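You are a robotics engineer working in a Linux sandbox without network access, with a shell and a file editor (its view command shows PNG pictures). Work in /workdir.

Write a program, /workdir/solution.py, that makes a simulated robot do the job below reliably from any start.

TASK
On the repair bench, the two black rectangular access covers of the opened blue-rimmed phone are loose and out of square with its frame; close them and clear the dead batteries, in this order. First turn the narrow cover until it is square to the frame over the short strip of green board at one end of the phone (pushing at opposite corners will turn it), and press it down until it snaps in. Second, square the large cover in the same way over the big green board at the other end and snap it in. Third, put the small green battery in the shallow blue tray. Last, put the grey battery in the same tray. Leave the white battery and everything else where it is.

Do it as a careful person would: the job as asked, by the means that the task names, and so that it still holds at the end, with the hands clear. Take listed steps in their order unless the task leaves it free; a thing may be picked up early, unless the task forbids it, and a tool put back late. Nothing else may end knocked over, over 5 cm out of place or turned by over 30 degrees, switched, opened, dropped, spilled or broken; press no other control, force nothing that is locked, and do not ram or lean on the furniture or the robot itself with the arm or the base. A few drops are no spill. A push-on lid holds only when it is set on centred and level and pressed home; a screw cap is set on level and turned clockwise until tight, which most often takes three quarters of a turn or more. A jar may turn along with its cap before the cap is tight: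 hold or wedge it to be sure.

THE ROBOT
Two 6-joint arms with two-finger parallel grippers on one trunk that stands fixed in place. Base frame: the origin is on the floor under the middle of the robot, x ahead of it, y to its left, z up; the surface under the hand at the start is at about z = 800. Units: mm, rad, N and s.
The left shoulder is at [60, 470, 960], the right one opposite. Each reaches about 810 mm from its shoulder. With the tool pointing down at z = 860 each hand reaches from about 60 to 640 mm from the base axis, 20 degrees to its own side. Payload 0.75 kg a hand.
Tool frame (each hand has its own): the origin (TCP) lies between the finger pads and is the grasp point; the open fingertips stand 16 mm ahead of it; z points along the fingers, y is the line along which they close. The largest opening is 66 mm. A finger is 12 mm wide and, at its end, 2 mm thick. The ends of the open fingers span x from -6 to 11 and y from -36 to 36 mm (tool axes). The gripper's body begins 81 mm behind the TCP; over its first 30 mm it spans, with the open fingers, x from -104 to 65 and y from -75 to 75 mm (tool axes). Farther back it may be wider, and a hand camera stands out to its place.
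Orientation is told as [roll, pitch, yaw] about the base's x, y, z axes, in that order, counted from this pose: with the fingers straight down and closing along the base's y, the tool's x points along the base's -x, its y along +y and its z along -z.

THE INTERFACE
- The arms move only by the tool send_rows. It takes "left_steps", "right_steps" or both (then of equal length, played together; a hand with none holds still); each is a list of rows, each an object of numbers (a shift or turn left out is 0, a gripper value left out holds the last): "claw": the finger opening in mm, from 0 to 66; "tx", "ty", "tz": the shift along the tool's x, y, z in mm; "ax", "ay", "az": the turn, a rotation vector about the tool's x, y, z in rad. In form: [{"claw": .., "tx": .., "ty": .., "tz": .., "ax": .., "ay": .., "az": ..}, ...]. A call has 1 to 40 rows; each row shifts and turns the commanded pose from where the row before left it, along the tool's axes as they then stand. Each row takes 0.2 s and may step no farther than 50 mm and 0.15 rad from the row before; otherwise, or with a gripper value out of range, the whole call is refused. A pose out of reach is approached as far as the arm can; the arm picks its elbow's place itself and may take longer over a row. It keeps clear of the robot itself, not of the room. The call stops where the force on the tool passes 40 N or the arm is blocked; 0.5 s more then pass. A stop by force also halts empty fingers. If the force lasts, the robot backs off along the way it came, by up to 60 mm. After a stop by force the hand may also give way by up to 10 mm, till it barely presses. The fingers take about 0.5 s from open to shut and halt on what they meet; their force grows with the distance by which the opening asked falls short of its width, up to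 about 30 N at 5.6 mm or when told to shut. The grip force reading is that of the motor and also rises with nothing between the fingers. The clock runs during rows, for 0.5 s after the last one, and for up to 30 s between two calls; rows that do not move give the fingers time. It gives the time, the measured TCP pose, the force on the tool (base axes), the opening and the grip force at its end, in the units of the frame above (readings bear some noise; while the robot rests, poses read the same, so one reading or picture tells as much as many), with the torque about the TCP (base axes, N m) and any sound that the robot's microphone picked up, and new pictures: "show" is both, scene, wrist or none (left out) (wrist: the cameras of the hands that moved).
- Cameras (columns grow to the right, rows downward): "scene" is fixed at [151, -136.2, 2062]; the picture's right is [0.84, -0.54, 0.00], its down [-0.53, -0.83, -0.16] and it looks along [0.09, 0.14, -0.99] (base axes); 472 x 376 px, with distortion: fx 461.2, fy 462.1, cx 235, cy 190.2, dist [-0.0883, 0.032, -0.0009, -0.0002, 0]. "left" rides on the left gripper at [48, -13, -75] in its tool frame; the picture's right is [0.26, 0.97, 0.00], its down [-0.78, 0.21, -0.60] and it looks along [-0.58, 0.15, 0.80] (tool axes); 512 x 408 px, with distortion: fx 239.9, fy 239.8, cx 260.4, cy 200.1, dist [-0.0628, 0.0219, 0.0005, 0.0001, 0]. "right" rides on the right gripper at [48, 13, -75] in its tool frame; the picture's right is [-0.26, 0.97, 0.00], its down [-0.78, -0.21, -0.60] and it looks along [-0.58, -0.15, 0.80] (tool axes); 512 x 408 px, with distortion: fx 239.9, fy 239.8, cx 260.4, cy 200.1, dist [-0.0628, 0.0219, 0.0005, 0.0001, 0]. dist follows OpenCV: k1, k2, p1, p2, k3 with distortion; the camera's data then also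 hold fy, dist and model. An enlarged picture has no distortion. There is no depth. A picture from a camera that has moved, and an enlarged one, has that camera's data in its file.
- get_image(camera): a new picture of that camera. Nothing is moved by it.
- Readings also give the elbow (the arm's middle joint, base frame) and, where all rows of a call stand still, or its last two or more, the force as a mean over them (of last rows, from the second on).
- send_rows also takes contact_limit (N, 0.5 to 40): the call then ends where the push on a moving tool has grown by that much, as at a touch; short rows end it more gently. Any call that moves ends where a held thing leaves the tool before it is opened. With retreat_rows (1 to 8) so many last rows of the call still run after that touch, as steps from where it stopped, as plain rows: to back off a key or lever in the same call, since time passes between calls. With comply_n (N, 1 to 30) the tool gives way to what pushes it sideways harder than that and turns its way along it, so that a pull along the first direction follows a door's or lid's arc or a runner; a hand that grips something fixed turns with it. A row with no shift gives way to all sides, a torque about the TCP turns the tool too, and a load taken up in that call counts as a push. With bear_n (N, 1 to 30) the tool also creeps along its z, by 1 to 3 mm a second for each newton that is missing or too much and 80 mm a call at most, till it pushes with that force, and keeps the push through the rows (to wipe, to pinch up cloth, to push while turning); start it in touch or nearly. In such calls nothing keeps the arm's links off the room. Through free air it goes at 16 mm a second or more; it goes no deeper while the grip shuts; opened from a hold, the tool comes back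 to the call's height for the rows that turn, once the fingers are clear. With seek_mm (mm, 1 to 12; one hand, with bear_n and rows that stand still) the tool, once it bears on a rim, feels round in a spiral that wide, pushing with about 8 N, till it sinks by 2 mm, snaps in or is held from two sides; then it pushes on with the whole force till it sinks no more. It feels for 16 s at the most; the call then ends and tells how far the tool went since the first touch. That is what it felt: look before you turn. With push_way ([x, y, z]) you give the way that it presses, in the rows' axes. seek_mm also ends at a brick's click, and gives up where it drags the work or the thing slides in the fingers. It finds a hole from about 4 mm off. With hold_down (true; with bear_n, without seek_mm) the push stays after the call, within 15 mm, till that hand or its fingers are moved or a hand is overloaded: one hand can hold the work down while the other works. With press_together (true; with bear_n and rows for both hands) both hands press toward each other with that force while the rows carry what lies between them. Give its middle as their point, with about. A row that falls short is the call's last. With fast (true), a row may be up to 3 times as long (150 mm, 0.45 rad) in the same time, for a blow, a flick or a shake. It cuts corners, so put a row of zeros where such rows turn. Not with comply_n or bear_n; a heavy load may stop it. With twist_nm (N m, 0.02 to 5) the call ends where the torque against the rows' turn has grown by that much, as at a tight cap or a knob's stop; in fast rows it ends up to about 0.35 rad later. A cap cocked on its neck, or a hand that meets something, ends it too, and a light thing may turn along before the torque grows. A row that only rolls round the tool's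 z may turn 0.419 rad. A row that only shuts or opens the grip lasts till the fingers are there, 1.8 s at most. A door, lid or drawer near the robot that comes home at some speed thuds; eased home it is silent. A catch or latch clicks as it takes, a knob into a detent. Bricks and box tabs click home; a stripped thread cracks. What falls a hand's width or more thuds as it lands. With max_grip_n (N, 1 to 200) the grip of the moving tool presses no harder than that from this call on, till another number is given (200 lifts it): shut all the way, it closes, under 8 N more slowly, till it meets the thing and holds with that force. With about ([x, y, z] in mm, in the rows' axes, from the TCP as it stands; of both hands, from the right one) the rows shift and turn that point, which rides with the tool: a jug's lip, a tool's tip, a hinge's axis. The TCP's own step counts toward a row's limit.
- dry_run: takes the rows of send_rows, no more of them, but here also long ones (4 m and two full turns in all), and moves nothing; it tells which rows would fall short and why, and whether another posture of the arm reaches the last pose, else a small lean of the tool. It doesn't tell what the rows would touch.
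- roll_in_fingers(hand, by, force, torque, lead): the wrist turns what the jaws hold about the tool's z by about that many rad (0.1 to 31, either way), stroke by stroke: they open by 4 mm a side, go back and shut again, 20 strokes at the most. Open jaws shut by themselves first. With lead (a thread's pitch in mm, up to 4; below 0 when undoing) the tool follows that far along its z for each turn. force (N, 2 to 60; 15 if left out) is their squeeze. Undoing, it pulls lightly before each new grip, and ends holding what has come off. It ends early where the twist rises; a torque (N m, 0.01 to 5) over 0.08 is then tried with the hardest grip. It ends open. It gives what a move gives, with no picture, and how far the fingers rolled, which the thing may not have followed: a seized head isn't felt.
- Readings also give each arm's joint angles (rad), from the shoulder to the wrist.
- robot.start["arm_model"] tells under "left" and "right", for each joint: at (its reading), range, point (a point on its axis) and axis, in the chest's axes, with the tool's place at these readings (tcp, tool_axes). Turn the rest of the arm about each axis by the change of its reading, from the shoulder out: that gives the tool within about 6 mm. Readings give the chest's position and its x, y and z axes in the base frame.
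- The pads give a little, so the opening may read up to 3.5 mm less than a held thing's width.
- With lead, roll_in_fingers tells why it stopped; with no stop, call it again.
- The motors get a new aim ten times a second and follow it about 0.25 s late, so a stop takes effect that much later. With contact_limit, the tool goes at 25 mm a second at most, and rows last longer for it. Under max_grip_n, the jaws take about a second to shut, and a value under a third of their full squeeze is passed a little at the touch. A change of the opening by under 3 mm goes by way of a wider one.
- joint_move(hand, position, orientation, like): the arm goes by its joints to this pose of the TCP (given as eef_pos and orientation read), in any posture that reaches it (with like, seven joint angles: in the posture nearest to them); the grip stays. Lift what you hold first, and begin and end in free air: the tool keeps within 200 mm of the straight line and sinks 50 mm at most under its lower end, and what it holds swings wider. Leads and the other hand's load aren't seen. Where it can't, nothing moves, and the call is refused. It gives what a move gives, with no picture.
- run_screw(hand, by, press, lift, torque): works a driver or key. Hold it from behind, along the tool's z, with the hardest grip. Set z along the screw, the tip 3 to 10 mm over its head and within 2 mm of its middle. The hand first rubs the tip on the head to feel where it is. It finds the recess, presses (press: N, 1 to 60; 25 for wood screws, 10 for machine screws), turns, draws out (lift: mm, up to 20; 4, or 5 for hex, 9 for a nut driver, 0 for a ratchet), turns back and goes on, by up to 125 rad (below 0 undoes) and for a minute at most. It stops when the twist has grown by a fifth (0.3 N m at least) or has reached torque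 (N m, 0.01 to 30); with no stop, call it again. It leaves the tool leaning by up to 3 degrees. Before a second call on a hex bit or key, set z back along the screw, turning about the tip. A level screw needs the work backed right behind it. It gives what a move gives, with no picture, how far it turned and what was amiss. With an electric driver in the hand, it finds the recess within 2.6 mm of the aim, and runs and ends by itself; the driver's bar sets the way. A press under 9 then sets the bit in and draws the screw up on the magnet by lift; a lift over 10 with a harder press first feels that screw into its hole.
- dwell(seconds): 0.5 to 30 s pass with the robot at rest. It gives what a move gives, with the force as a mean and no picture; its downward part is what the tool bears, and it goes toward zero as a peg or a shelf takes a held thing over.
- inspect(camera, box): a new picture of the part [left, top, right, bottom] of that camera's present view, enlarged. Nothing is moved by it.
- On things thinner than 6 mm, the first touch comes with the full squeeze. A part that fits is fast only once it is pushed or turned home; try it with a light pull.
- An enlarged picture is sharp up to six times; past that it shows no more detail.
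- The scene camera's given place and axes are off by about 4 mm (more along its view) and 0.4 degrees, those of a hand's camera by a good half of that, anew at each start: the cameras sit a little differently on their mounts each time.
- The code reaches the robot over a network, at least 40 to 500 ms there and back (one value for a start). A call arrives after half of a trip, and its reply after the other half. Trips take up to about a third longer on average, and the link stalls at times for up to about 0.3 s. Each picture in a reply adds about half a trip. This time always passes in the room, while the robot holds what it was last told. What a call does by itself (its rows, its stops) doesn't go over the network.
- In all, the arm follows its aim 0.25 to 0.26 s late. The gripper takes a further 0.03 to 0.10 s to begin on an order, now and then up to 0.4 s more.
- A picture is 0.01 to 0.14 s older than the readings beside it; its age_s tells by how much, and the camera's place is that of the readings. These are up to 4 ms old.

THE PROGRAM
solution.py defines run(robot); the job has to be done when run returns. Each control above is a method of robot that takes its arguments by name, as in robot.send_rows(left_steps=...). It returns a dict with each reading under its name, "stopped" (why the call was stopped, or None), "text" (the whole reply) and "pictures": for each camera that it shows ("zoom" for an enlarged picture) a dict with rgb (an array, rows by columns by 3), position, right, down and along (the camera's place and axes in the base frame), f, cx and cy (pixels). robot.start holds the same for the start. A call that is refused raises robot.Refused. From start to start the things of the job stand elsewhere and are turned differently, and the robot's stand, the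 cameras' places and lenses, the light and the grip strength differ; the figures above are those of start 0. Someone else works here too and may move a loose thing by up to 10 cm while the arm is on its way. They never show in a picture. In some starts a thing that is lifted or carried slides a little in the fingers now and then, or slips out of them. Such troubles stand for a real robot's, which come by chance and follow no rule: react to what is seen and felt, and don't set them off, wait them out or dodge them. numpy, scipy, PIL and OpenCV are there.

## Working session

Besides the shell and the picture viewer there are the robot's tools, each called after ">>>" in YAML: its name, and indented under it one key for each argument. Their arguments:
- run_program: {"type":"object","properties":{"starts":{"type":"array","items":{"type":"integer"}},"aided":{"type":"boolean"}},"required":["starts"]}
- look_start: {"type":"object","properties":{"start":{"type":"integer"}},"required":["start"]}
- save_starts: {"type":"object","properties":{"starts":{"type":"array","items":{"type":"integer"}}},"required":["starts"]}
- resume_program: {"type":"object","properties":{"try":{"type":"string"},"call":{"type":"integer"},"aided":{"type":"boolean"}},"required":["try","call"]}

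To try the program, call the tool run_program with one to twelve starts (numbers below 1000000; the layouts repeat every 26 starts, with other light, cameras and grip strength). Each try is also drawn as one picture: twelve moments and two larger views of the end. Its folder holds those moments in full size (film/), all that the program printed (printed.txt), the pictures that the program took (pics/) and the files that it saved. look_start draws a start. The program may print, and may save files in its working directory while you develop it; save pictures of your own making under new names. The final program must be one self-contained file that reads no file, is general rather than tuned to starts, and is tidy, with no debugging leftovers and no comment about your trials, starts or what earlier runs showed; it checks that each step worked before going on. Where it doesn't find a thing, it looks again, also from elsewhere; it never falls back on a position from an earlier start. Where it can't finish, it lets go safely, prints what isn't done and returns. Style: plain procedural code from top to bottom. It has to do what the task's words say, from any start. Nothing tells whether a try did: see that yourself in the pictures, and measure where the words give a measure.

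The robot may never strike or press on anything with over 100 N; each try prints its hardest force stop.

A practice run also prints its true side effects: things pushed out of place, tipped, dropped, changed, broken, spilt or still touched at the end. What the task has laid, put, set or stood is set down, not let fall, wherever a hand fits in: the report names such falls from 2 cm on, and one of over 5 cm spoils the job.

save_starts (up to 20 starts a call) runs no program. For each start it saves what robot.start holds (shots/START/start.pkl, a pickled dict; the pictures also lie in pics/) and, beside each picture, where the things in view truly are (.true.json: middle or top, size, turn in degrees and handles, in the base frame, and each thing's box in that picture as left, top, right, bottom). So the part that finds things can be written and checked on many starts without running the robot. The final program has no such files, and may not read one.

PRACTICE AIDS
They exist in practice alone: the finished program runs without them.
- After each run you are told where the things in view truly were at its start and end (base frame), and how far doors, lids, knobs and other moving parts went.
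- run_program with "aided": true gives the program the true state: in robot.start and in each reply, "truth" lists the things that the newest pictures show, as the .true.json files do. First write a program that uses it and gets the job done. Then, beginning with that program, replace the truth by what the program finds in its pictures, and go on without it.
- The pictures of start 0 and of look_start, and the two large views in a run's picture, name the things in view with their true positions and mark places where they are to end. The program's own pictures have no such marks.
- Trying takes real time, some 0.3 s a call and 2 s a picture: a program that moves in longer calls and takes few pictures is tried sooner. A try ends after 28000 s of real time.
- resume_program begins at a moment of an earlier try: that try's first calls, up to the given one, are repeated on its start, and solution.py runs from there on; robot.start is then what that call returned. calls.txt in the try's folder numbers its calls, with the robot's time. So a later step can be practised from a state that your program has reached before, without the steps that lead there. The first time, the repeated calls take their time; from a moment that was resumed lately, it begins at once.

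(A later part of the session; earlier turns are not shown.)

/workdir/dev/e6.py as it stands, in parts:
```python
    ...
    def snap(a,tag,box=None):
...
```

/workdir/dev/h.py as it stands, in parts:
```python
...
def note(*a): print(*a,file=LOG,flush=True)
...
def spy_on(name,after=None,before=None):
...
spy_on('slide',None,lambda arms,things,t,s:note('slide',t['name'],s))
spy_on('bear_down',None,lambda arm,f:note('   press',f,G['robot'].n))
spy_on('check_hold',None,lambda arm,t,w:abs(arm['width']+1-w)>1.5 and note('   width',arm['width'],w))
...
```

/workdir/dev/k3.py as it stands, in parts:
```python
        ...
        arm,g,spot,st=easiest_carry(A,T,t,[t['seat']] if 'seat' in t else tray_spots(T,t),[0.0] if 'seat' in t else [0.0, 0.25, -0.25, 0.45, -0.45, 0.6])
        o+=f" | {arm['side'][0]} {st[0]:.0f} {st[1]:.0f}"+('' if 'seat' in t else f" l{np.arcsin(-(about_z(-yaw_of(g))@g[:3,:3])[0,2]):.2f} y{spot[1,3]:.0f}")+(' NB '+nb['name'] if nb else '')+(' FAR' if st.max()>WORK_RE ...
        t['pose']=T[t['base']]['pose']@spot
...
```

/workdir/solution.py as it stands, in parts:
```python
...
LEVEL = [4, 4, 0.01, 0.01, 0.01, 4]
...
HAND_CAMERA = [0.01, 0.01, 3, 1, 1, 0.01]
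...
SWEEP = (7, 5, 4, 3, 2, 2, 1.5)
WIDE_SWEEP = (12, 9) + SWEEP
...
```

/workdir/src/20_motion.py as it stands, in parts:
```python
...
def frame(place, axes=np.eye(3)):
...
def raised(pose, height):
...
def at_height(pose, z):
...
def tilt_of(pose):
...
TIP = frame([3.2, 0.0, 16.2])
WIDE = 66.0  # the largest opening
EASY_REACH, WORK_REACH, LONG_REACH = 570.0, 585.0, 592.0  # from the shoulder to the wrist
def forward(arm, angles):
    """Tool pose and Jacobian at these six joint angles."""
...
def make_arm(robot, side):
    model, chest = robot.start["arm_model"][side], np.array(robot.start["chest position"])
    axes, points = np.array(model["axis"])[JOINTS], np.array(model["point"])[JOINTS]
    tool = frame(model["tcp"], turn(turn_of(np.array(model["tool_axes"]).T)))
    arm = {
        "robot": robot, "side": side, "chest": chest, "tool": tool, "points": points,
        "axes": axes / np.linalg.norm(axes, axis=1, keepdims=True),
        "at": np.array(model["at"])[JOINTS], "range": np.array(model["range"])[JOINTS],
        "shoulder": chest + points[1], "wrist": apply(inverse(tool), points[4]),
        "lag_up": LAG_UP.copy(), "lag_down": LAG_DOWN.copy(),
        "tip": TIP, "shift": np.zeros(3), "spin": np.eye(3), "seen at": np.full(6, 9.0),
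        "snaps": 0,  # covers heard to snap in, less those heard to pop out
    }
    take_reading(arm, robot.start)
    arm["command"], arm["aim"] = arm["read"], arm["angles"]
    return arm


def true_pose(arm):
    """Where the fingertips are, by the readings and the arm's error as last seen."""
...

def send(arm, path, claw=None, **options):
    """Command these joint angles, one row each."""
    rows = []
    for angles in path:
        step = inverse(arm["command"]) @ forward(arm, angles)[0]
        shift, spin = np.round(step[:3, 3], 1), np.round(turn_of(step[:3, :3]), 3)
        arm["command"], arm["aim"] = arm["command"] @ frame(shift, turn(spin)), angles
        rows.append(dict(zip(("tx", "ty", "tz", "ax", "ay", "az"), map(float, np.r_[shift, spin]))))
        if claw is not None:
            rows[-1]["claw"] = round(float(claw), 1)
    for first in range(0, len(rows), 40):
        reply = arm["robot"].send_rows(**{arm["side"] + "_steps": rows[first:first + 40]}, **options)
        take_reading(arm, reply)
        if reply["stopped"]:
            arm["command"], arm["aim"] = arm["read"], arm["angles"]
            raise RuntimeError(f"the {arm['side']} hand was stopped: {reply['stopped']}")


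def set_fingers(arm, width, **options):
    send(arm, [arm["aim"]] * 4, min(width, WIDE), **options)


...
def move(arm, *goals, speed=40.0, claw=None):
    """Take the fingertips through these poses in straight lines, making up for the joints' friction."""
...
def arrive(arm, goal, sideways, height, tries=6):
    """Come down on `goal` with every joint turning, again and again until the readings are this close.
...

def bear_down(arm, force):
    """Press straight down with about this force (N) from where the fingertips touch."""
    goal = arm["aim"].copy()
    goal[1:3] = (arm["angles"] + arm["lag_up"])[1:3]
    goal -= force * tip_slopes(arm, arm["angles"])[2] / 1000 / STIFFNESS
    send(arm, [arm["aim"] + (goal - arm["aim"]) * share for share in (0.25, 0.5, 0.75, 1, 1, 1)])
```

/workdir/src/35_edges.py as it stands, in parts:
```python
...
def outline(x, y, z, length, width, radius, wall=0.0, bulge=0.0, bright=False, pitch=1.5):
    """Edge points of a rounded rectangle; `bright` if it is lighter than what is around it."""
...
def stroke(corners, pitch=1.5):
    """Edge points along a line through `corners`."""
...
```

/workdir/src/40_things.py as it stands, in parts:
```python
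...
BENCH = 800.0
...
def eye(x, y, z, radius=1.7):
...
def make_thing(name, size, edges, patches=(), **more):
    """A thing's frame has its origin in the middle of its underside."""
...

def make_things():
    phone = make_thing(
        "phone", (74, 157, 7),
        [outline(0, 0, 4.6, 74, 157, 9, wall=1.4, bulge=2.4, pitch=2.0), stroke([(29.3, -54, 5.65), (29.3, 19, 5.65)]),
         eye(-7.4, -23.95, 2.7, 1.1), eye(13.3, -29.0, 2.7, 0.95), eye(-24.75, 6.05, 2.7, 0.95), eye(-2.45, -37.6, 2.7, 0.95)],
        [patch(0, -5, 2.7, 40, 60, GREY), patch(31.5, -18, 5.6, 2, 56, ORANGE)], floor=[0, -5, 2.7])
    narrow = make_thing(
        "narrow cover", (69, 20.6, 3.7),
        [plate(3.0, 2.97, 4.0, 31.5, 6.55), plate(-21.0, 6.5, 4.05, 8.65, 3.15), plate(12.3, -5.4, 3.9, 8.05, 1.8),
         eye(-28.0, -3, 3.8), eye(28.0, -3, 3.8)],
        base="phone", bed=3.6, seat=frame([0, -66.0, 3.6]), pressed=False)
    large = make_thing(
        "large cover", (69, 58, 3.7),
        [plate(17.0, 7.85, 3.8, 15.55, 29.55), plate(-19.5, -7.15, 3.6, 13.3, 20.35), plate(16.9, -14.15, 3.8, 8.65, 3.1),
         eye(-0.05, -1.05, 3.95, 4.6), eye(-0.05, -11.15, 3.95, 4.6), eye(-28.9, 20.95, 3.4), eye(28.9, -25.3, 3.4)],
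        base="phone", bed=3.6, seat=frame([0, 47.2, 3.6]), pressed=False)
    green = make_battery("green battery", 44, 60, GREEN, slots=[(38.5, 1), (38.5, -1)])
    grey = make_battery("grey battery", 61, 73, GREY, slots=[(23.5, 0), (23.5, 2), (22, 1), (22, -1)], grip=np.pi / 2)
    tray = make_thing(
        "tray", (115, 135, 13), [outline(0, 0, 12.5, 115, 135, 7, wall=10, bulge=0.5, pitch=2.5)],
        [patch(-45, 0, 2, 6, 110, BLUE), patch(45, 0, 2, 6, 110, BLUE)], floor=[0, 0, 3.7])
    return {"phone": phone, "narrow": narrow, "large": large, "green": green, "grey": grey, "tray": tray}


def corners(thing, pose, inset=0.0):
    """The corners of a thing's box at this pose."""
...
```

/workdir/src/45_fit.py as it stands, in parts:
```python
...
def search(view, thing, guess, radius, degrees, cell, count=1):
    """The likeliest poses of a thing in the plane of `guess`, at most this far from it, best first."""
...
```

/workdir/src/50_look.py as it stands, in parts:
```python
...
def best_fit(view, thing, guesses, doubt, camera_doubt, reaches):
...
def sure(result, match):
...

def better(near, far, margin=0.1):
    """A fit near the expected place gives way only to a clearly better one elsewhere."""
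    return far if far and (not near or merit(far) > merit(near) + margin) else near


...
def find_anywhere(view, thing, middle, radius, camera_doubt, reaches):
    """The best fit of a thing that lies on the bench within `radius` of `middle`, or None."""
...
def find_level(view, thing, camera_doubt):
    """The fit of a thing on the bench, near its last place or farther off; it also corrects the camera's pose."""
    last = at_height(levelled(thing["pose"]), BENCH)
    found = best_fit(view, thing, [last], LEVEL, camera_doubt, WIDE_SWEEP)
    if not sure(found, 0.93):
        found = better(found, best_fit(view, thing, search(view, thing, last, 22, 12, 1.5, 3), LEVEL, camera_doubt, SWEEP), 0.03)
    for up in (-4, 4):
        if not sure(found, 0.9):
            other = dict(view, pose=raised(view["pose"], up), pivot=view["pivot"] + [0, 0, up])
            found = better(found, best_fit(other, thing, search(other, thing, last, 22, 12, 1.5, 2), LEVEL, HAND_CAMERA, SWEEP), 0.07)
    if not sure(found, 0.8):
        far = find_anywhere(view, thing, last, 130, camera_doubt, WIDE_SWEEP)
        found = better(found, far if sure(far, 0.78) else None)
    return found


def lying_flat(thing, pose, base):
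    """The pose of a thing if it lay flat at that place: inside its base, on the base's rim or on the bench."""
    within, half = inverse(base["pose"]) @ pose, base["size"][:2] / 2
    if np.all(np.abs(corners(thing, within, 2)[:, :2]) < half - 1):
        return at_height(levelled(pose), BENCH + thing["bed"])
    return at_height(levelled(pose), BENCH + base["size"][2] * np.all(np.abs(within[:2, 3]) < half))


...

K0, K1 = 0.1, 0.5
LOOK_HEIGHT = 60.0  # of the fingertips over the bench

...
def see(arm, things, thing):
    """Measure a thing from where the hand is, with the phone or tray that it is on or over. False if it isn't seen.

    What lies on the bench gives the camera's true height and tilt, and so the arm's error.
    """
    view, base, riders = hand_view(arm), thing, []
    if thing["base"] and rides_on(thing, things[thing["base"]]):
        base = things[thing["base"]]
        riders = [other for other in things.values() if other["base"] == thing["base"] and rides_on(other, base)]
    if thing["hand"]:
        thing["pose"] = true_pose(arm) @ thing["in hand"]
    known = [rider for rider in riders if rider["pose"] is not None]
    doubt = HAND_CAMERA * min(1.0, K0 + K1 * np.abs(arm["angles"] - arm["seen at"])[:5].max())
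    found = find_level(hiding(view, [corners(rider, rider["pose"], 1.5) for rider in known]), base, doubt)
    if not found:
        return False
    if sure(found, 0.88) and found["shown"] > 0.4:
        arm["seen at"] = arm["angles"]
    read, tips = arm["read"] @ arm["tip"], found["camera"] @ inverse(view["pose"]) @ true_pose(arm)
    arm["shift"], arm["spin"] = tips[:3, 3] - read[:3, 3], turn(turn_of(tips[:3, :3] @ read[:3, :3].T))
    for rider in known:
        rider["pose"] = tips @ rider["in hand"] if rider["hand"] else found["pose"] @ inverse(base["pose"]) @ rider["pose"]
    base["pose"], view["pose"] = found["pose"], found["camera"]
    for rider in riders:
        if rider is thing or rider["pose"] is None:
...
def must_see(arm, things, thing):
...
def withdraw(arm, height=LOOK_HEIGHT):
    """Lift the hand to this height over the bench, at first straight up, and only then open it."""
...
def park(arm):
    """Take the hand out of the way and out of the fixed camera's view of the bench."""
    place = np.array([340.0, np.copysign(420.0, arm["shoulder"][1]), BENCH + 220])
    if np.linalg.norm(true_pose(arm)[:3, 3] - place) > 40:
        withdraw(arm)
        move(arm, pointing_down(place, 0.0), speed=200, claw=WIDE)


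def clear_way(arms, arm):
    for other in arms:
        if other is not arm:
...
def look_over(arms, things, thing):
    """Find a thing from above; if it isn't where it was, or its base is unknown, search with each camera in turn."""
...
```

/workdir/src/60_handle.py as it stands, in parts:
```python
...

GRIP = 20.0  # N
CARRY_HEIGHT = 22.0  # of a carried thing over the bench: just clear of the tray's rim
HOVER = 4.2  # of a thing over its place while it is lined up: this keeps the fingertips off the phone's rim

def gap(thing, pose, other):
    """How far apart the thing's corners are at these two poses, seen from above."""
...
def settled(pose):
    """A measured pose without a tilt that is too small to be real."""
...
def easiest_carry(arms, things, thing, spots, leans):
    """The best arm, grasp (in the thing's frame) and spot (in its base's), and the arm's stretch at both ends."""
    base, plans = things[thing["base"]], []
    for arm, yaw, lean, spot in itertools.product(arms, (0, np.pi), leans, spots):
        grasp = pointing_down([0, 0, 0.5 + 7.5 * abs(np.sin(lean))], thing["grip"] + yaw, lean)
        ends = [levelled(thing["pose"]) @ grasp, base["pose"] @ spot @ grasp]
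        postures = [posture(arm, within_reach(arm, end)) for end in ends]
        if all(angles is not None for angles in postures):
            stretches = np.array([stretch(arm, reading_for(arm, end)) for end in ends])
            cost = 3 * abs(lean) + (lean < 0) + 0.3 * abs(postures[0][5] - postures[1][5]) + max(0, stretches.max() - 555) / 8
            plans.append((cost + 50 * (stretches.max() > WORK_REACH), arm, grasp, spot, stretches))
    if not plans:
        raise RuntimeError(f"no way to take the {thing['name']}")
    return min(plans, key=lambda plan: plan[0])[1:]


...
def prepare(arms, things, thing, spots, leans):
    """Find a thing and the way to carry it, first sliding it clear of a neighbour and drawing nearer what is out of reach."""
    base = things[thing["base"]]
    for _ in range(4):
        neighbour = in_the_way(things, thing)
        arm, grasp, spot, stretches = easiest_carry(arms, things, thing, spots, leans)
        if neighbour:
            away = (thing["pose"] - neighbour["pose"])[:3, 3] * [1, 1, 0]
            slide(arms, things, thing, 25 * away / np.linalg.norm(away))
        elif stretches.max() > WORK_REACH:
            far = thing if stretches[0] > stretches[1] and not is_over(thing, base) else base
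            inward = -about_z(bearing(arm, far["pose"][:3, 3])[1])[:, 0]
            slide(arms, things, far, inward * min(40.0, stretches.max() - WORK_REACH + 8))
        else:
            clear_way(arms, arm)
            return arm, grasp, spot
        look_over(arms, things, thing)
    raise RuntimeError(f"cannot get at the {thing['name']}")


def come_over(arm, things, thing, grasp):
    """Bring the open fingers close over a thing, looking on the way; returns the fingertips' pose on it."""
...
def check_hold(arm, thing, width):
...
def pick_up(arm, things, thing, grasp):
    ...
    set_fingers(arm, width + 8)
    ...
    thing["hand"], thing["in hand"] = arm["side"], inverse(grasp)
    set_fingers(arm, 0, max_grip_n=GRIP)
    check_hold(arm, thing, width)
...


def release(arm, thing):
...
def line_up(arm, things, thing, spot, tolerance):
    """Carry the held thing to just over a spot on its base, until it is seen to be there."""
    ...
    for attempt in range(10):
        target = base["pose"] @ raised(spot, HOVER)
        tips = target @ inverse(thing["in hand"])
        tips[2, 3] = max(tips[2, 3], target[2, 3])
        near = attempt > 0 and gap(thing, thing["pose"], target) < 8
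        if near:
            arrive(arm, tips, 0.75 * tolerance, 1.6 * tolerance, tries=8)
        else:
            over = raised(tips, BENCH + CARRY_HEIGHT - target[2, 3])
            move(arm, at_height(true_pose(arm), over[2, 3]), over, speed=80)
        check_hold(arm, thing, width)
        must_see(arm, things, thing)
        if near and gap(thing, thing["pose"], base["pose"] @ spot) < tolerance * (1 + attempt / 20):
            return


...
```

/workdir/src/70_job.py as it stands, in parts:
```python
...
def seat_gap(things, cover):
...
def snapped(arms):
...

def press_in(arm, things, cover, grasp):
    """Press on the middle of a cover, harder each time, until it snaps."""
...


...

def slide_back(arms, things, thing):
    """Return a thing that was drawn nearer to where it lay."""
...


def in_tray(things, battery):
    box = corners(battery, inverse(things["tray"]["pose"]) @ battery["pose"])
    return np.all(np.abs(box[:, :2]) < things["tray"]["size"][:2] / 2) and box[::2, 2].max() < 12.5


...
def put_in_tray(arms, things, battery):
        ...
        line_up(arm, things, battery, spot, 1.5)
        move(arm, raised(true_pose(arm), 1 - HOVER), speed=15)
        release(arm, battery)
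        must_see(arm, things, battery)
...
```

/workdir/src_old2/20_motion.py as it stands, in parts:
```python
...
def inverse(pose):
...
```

```bash
cd /workdir && python3 - <<'E'
p='src/40_things.py'; s=open(p).read()
s=s.replace('''def make_things():
    phone = make_thing(
        "phone", (74, 157, 7),
        [outline(0, 0, 4.6, 74, 157, 9, wall=1.4, bulge=2.4, pitch=2.0), stroke([(29.3, -54, 5.65), (29.3, 19, 5.65)]),
''','''def make_things():
    rim = outline(0, 0, 4.6, 74, 157, 9, wall=1.4, bulge=2.4, pitch=2.0)
    buttons = (rim[:, 0] > 36) & ((np.abs(rim[:, 1] - 6) < 5.5) | (np.abs(rim[:, 1] - 32.5) < 12))
    rim[buttons, 0] += 0.4
    phone = make_thing(
        "phone", (74, 157, 7),
        [rim, stroke([(29.45, -52, 5.65), (29.45, 17, 5.65)]),
''')
open(p,'w').write(s)
p='src/50_look.py'; s=open(p).read()
a=s.index('    for up in (-4, 4):'); b=s.index('def lying_flat')
s=s[:a]+'''    for up in (-4, 4):
        if not telling(found):
            other = dict(view, pose=raised(view["pose"], up), pivot=view["pivot"] + [0, 0, up])
            free = best_fit(other, thing, search(other, thing, last, 22, 12, 1.5, 2), LEVEL, HAND_CAMERA, SWEEP)
            found = better(found, free if not found or telling(free) else None, 0.03)
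    if not sure(found, 0.8):
        far = find_anywhere(view, thing, last, 130, camera_doubt, WIDE_SWEEP)
        found = better(found, far if sure(far, 0.78) else None)
    return found


'''+s[b:]
s=s.replace('''def better(near''','''def telling(result):
    """Whether a fit is good and full enough to tell the camera's height and tilt by itself."""
    return sure(result, 0.88) and result["shown"] > 0.4


def better(near''')
s=s.replace('''    if sure(found, 0.88) and found["shown"] > 0.4:''','''    if telling(found):''')
s=s.replace('''[corners(rider, rider["pose"], 1.5) for rider in known]), base, doubt)''','''[corners(rider, rider["pose"], 0.0 if rider["hand"] else 1.5) for rider in known]), base, doubt)''')
open(p,'w').write(s)
E
time python3 dev/seq.py 228:76:167; python3 dev/w7.py
```

```text
76 r H z807.9 phone 1.00/0.31 large 0.88/1.00 [-5.5 -2.6 -2.7] [ 0.2  0.2  6.7 -0.1]
81 r   z852.3 phone 1.00/0.56 large 0.76/1.00 [-5.5 -2.6 -2.8] [ 0.2 -3.5  0.   0.7]
83 r   z820.4 phone 1.00/0.60 large 0.68/1.00 [-5.6 -2.6 -2.8] [ 0.4 -3.4  0.   1.3]
87 r   z855.2 phone 1.00/0.59 large 0.74/1.00 [-5.7 -2.6 -2.9] [ 0.3 -3.4  0.   0.9]
89 r   z858.7 phone 0.89/0.42 large 0.96/1.00 [-5.3 -2.8 -2.9] [-0.2 -3.2  0.  -0.3]
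91 r   z823.6 phone 0.88/0.52 large 0.83/1.00 [-5.  -2.8 -2.8] [-0.2 -2.9  0.  -0.6]
97 r H z826.5 phone 0.82/0.32 large 0.96/1.00 [-4.9 -2.8 -2.8] [ 1.   3.4 22.1  0.2]
100 r H z810.1 phone 0.80/0.30 large 0.96/1.00 [-4.8 -2.8 -2.7] [ 0.2 -0.5  5.7  0. ]
109 r H z806.4 phone 0.82/0.29 large 0.92/1.00 [-4.7 -2.9 -2.8] [ 0.3 -0.6  1.9 -0.5]
118 r H z802.8 phone 0.82/0.27 large 0.99/1.00 [-4.7 -2.7 -2.8] [ 0.4  5.2  1.9 -0.8]
127 r H z804.0 phone 0.81/0.27 large 0.92/1.00 [-4.8 -2.7 -2.8] [-1.3 -1.3  3.1 -0.5]
130 r H z807.0 phone 0.83/0.31 large 0.92/1.00 [-4.6 -2.7 -2.8] [1.4 0.  6.1 0.4]
134 r H z806.0 phone 0.82/0.31 large 0.79/1.00 [-4.6 -2.7 -2.9] [ 1.3 -1.5  5.1  0.6]
137 r H z805.6 phone 0.84/0.30 large 0.91/1.00 [-4.6 -2.7 -2.9] [ 0.6 -2.4  4.6 -0.2]
145 r H z803.5 phone 0.88/0.28 large 0.82/1.00 [-4.6 -2.6 -2.9] [ 1.1  5.   2.6 -0.2]
154 r H z806.9 phone 0.87/0.28 large 0.98/1.00 [-4.6 -2.6 -3. ] [0.4 1.8 3.9 0.4]
159 r   z845.2 phone 0.91/0.63 large 0.99/1.00 [-4.5 -2.6 -2.9] [ 0.1 -0.1  0.  -0.1]
161 r   z813.9 phone 0.80/0.49 large 0.94/1.00 [-4.6 -2.6 -3.1] [-0.  -0.3  0.  -0.4]
166 r   z856.8 phone 0.96/0.38 large 0.99/1.00 [-5.1 -2.6 -3. ] [ 0.2 -0.3 -0.  -0.2]
130 19 large [ 0.09  0.69  0.53 -0.43  0.12  0.7   1.11  1.21 22.74] 0.85 0.31
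130 25 large [ 0.83 -0.44 -0.36  0.9  -0.26 -0.26 -0.91  1.91 22.65] 0.98 0.41
130 31 narrow [ 0.17 -0.33  0.51  0.17 -0.35  0.25  1.    1.43 22.43] 0.84 0.51
130 35 large [ 0.03  0.55  0.13  0.07  0.46  0.26  0.55  0.63 23.34] 0.94 0.78
130 37 large [ 0.25  0.54 -0.01  0.77  0.35 -0.52 -0.91  0.45 54.05] 0.95 0.78
140 15 narrow [ 0.13  0.52  0.01  0.19  0.66  0.19  0.35  2.03 17.3 ] 0.91 0.46
140 19 large [ 0.47  2.12  0.06  0.21  1.81  0.45  0.48  1.24 24.72] 0.93 0.80
140 21 large [ 0.52  0.    0.06  0.69 -0.05  0.73  0.74  0.69 56.86] 1.00 0.79
140 31 narrow [ 0.51  0.04  0.25  1.2  -3.08  0.93  0.84  0.49 18.17] 0.94 0.77
140 35 large [-0.8   0.8   1.09 -1.16  1.16 -0.63  0.56  2.46 24.08] 0.85 0.36
146 11 narrow [ 0.46  0.21  0.04  1.44  0.61  0.09  0.11  0.44 71.99] 0.97 0.73
146 19 large [ 0.02  0.16  0.21  0.77  0.61 -3.65 -0.28  1.01 23.79] 0.99 0.46
146 29 narrow [ 0.24 -0.09  0.6   0.36 -0.05  0.92  1.47  1.81 18.99] 0.84 0.49
151 9 large [ 0.65 -0.19 -0.42 -0.42 -0.44  0.86  1.1   1.69 23.71] 0.96 0.55
151 19 large [ 0.06  0.58  0.28 -0.87  0.07  0.56  1.05  2.18 22.63] 0.84 0.23
151 21 large [ 0.58  0.07  0.12 -0.66 -0.98  1.15  0.97  1.53 57.35] 0.94 0.23
151 25 large [ 0.58 -0.18 -0.11  0.67 -0.13 -0.15 -0.38  1.61 24.34] 0.99 0.37
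mean [ 0.16  0.1   0.09  0.08 -0.04  0.08  0.36  1.29 21.66] 
std  [0.29 0.48 0.3  0.47 0.72 0.81 0.6  0.64 2.47]
mean [ 0.2   0.01  0.05  0.29 -0.26  0.09  0.03  0.84 63.58] 
std  [0.18 0.15 0.12 0.53 0.45 0.42 0.66 0.45 7.43]
real	0m25.821s
user	0m23.983s
sys	0m0.381s
```

```bash
cd /workdir && sed -i 's/(29.45, -52, 5.65), (29.45, 17, 5.65)/(29.35, -52, 5.65), (29.35, 17, 5.65)/' src/40_things.py && python3 dev/rp.py 140:19 140:35 130:25 140:31
```

```text
140:19 True
140:35 True
130:25 True
140:31 True
```

View /workdir/dev/m.png

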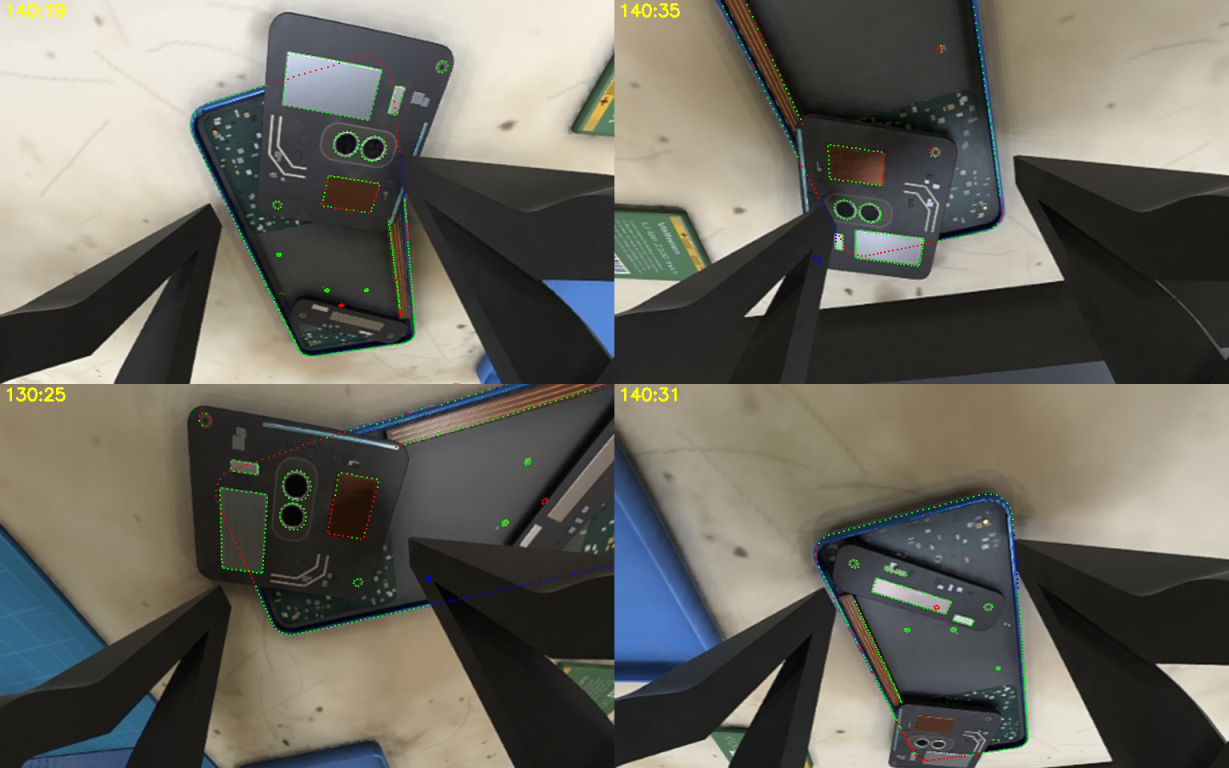

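```bash
cd /workdir && python3 - <<'E'
def edit(p,*pairs):
    s=open(p).read()
    for a,b in pairs:
        assert s.count(a)==1,(p,a,s.count(a))
        s=s.replace(a,b)
    open(p,'w').write(s)
edit('src/20_motion.py',
('''"tip": TIP, "shift": np.zeros(3), "spin": np.eye(3), "seen at": np.full(6, 9.0),
''','''"tip": TIP, "shift": np.zeros(3), "spin": np.eye(3),  # the arm's error
        "seen at": np.full(6, np.inf),  # the joint angles at which that error was last measured
        "stopped": False,
'''),
('''def send(arm, path, claw=None, **options):''','''def send(arm, path, claw=None):'''),
('''rows[first:first + 40]}, **options)''','''rows[first:first + 40]})'''),
('''            arm["command"], arm["aim"] = arm["read"], arm["angles"]
            raise''','''            arm["command"], arm["aim"], arm["stopped"] = arm["read"], arm["angles"], True
            raise'''),
('''def set_fingers(arm, width, **options):
    send(arm, [arm["aim"]] * 4, min(width, WIDE), **options)''','''def set_fingers(arm, width):
    send(arm, [arm["aim"]] * 4, min(width, WIDE))'''),
('''def bear_down(''','''def recover_command(arm):
    """A stop leaves the robot's command unknown: work it out from where an approach in free air ends."""
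    lags = arm["lag_up"], arm["lag_down"]
    for _ in range(2):
        goal = arm["angles"]
        arrive(arm, true_pose(arm), 0.0, 0.0, tries=1)
        arm["lag_up"], arm["lag_down"] = lags
        arm["aim"] = arm["aim"] + arm["angles"] - goal
        arm["command"] = forward(arm, arm["aim"])[0]
    arm["stopped"] = False


def bear_down('''))
edit('src/50_look.py',
('''K0, K1 = 0.1, 0.5
''',''),
('''    doubt = HAND_CAMERA * min(1.0, K0 + K1 * np.abs(arm["angles"] - arm["seen at"])[:5].max())
''','''    doubt = HAND_CAMERA * min(1.0, 0.1 + 0.5 * np.abs(arm["angles"] - arm["seen at"])[:5].max())
'''),
('''    What lies on the bench gives the camera's true height and tilt, and so the arm's error.
''','''    What lies on the bench gives the camera's true height and tilt, and so the arm's error,
    which changes only as the arm's posture does.
'''))
edit('src/40_things.py',
('seat=frame([0, -66.0, 3.6]), pressed=False','seat=frame([0, -66.0, 3.6]), presses=0'),
('seat=frame([0, 47.2, 3.6]), pressed=False','seat=frame([0, 47.2, 3.6]), presses=0'))
edit('src/60_handle.py',
('''GRIP = 20.0  # N
''',''),
('''HOVER = 4.2  # of a thing over its place while it is lined up: this keeps the fingertips off the phone's rim''',
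 '''HOVER = 6.2  # of the fingertips over a place while they line up with it: this keeps them off the phone's rim'''),
('''max(0, stretches.max() - 555) / 8
''','''max(0, stretches.max() - 555) / 8
            # The camera looks a little sideways, and has to see past a held cover to the phone's end.
            cost += 4 * ("seat" in thing and (spot @ grasp)[1, 1] * spot[1, 3] * arm["shoulder"][1] > 0)
'''),
('''inward * min(40.0, stretches.max() - WORK_REACH + 8))''','''inward * min(45.0, stretches.max() - WORK_REACH + 16))'''),
('''set_fingers(arm, 0, max_grip_n=GRIP)''','''set_fingers(arm, 0)'''),
('''        target = base["pose"] @ raised(spot, HOVER)
        tips = target @ inverse(thing["in hand"])
        tips[2, 3] = max(tips[2, 3], target[2, 3])
        near = attempt > 0 and gap(thing, thing["pose"], target) < 8
        if near:
            arrive(arm, tips, 0.75 * tolerance, 1.6 * tolerance, tries=8)
        else:
            over = raised(tips, BENCH + CARRY_HEIGHT - target[2, 3])
            move(arm, at_height(true_pose(arm), over[2, 3]), over, speed=80)
        check_hold(arm, thing, width)
        must_see(arm, things, thing)
        if near and gap(thing, thing["pose"], base["pose"] @ spot) < tolerance * (1 + attempt / 20):
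            return
''','''        target = base["pose"] @ spot
        tips = raised(target, HOVER - 2) @ inverse(thing["in hand"])
        tips[2, 3] = max(tips[2, 3], target[2, 3] + HOVER)
        near = attempt > 0 and gap(thing, thing["pose"], target) < 8
        if near:
            arrive(arm, tips, 0.75 * tolerance, 1.6 * tolerance)
        else:
            over = raised(tips, BENCH + CARRY_HEIGHT - target[2, 3] - HOVER)
            move(arm, at_height(true_pose(arm), over[2, 3]), over, speed=80)
        check_hold(arm, thing, width)
        must_see(arm, things, thing)
        slack, height = tolerance * (1 + attempt / 20), true_pose(arm)[2, 3] - tips[2, 3]
        if near and gap(thing, thing["pose"], base["pose"] @ spot) < slack and -2 * slack < height < 3 * slack:
            return
'''),
('''        withdraw(arm)


''','''        withdraw(arm)
        if arm["stopped"]:
            recover_command(arm)


'''))
s=open('src/70_job.py').read()
a=s.index('def press_in'); b=s.index('def slide_back')
s=s[:a]+'''def in_frame(things, cover):
    """Whether a cover lies near its seat and inside the phone's walls; till it has been pressed, roughly so will do."""
    box = corners(cover, inverse(things["phone"]["pose"]) @ cover["pose"], 0.5 if cover["presses"] else 1.3)
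    return seat_gap(things, cover) < 12 and np.all(np.abs(box[:, :2]) < things["phone"]["size"][:2] / 2 - 1.6)


def lay_in(arm, things, cover, grasp):
    """Lift a cover, turn it square to the frame and let it down into its seat."""
    over_rim = BENCH + things["phone"]["size"][2] + 0.5 - cover["pose"][2, 3]
    cover["presses"] = 0
    pick_up(arm, things, cover, raised(grasp, max(0.0, over_rim) if over_rim < 2 or seat_gap(things, cover) < 8 else 0.0))
    line_up(arm, things, cover, cover["seat"], 0.6)
    release(arm, cover)
    cover["pose"] = at_height(cover["pose"], BENCH + cover["bed"])


def push_home(arm, things, cover, grasp):
    """Set the shut fingers down behind a cover and open them: that pushes it square against the frame's end."""
    seat, way = things["phone"]["pose"] @ cover["seat"], np.sign(cover["seat"][1, 3])
    behind = np.min(way * corners(cover, inverse(seat) @ cover["pose"])[:, 1]) - 7
    tips = seat @ frame([0, way * behind, 1.1]) @ grasp
    move(arm, raised(tips, 12), claw=0)
    arrive(arm, tips, 1.5, 0.7)
    reach = -cover["size"][1] / 2 - way * (inverse(seat) @ true_pose(arm))[1, 3]
    set_fingers(arm, 2 * (reach - 2.7))
    withdraw(arm)


def press_in(arm, cover, grasp):
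    """Press on the middle of a cover, harder each time, until it snaps."""
    cover["presses"] += 1
    snaps = arm["snaps"]
    set_fingers(arm, 5)
    arrive(arm, raised(settled(cover["pose"]) @ grasp, cover["size"][2]), 1.5, 1.5, tries=3)
    for force in (6, 12, 20):
        if arm["snaps"] == snaps:
            bear_down(arm, force)
    withdraw(arm)


def close_cover(arms, things, cover):
    """Lay a cover square into its seat and press it until it is heard to snap."""
    look_over(arms, things, cover)
    if not snapped(arms):
        arm, grasp, _ = prepare(arms, things, cover, [cover["seat"]], [0.0])
        if cover["presses"] > 1 or not in_frame(things, cover):
            lay_in(arm, things, cover, grasp)
        come_over(arm, things, cover, grasp)
        if not in_frame(things, cover):
            raise RuntimeError(f"the {cover['name']} does not lie in the frame")
        if cover["presses"] or seat_gap(things, cover) > 1.6:
            push_home(arm, things, cover, grasp)
            come_over(arm, things, cover, grasp)
        press_in(arm, cover, grasp)
        must_see(arm, things, cover)
    if not snapped(arms) or seat_gap(things, cover) > 4:
        raise RuntimeError(f"the {cover['name']} has not snapped in")


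'''+s[b:]
open('src/70_job.py','w').write(s)
edit('src/70_job.py',
('''    box = corners(battery, inverse(things["tray"]["pose"]) @ battery["pose"])
    return np.all(np.abs(box[:, :2]) < things["tray"]["size"][:2] / 2) and box[::2, 2].max() < 12.5
''','''    """Whether a battery lies inside the tray and does not lean on its rim."""
    box = corners(battery, inverse(things["tray"]["pose"]) @ battery["pose"])
    highest = 12.0 if tilt_of(battery["pose"]) < 0.05 else 10.5
    return np.all(np.abs(box[:, :2]) < things["tray"]["size"][:2] / 2) and box[::2, 2].max() < highest
'''),
('''        move(arm, raised(true_pose(arm), 1 - HOVER), speed=15)
''','''        lowest = min(true_pose(arm)[2, 3], battery["pose"][2, 3])
        move(arm, raised(true_pose(arm), BENCH + spot[2, 3] + 1 - lowest), speed=15)
'''))
edit('dev/h.py',("spy_on('bear_down'","spy_on('push_home',None,lambda *a:note('   push home',G['robot'].n))\nspy_on('recover_command',None,lambda *a:note('   recover',G['robot'].n))\nspy_on('bear_down'"))
edit('dev/k3.py',("('' if 'seat' in t else","(' BAD'*int((spot@g)[1,1]*spot[1,3]*arm['shoulder'][1]>0) if 'seat' in t else"))
E
python3 dev/k3.py
```

```text
 0 | r 426 416 | r 485 487 | l 539 542 l-0.00 y-38 | l 365 543 l0.25 y24
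 1 | r 528 521 | r 584 566 BAD | l 512 554 l-0.00 y-38 | l 457 555 l0.25 y24
 2 | r 518 519 | r 509 525 BAD | l 433 513 l-0.00 y-38 | l 386 549 l-0.00 y24
 3 | r 540 554 | r 477 473 | l 547 551 l-0.00 y-38 | l 354 557 l0.25 y24
 4 | r 527 522 BAD | r 576 559 | l 518 534 l-0.00 y38 | l 404 533 l0.25 y-22
 5 | r 510 529 | r 417 422 | l 517 552 l-0.00 y38 | l 459 554 l0.25 y-24
 6 | r 458 461 | r 468 453 | l 440 526 l0.25 y38 | l 466 541 l0.45 y-24
 7 | r 540 557 | r 446 458 BAD | l 413 485 l-0.00 y38 | l 368 537 l-0.00 y-24
 8 | r 466 484 | r 367 374 | r 472 555 l0.45 y-38 | l 376 547 l0.60 y22
 9 | r 472 453 | r 578 565 | l 549 436 l-0.00 y-38 | l 367 471 l-0.00 y22
10 | r 484 494 BAD | r 426 420 | l 494 522 l-0.00 y-38 | l 369 557 l-0.00 y22
11 | r 605 617 FAR | r 536 553 | l 467 550 l0.25 y-38 | l 469 535 l0.45 y22
12 | r 447 429 | r 549 534 | r 530 548 l0.60 y-38 | l 341 553 l0.45 y22
13 | r 506 517 | r 443 460 | l 481 486 l-0.00 y-38 | l 351 539 l-0.00 y22
14 | r 423 404 | r 524 515 | l 501 454 l-0.00 y-38 | l 412 513 l-0.00 y22
15 | r 517 498 | r 622 609 FAR | l 543 483 l0.45 y-38 | l 498 502 l-0.00 y24
16 | r 457 470 | r 380 397 | l 527 514 l-0.00 y38 | l 333 555 l-0.00 y-22
17 | r 452 437 | r 528 526 | l 518 548 l0.25 y38 | l 396 530 l0.25 y-22
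18 | r 485 487 BAD | r 497 482 | l 462 549 l-0.00 y38 | l 294 504 l-0.00 y-22
19 | r 511 495 | r 614 598 FAR | l 516 498 l-0.00 y-38 | l 335 552 l-0.00 y22
20 | r 503 489 | r 596 579 FAR | l 515 537 l-0.00 y38 | l 419 484 l-0.00 y-22
21 | r 468 472 | r 454 470 BAD | l 540 554 l-0.00 y-38 | l 296 535 l0.45 y22
22 | r 478 460 | r 573 566 | l 453 529 l0.25 y-38 | l 377 540 l0.45 y24
23 | r 496 480 | r 581 577 | l 562 540 l0.45 y38 | l 408 560 l0.60 y-24
24 | r 536 556 | r 432 444 | l 427 552 l-0.00 y38 | l 287 501 l-0.00 y-24
25 | r 492 489 | r 514 522 | l 512 548 l-0.00 y38 | l 468 548 l0.25 y-24
```

```bash
cd /workdir && python3 - <<'E'
s=open('src/70_job.py').read()
s=s.replace('''def press_in(arm, cover, grasp):''','''def press_in(arms, arm, cover, grasp):''').replace('''    snaps = arm["snaps"]
    set_fingers(arm, 5)''','''    set_fingers(arm, 5)''').replace('''        if arm["snaps"] == snaps:
            bear_down(arm, force)
''','''        bear_down(arm, force)
        if snapped(arms):
            break
''').replace("        press_in(arm, cover, grasp)","        press_in(arms, arm, cover, grasp)")
open('src/70_job.py','w').write(s)
E
cat > dev/ed.py <<'E'
def edit(p,*pairs):
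    p='/workdir/'+p; s=open(p).read()
    for a,b in pairs:
        assert s.count(a)==1,(p,a,s.count(a))
        s=s.replace(a,b)
    open(p,'w').write(s)
E
dev/mk dev/none.py
```

```text
(no output)
```

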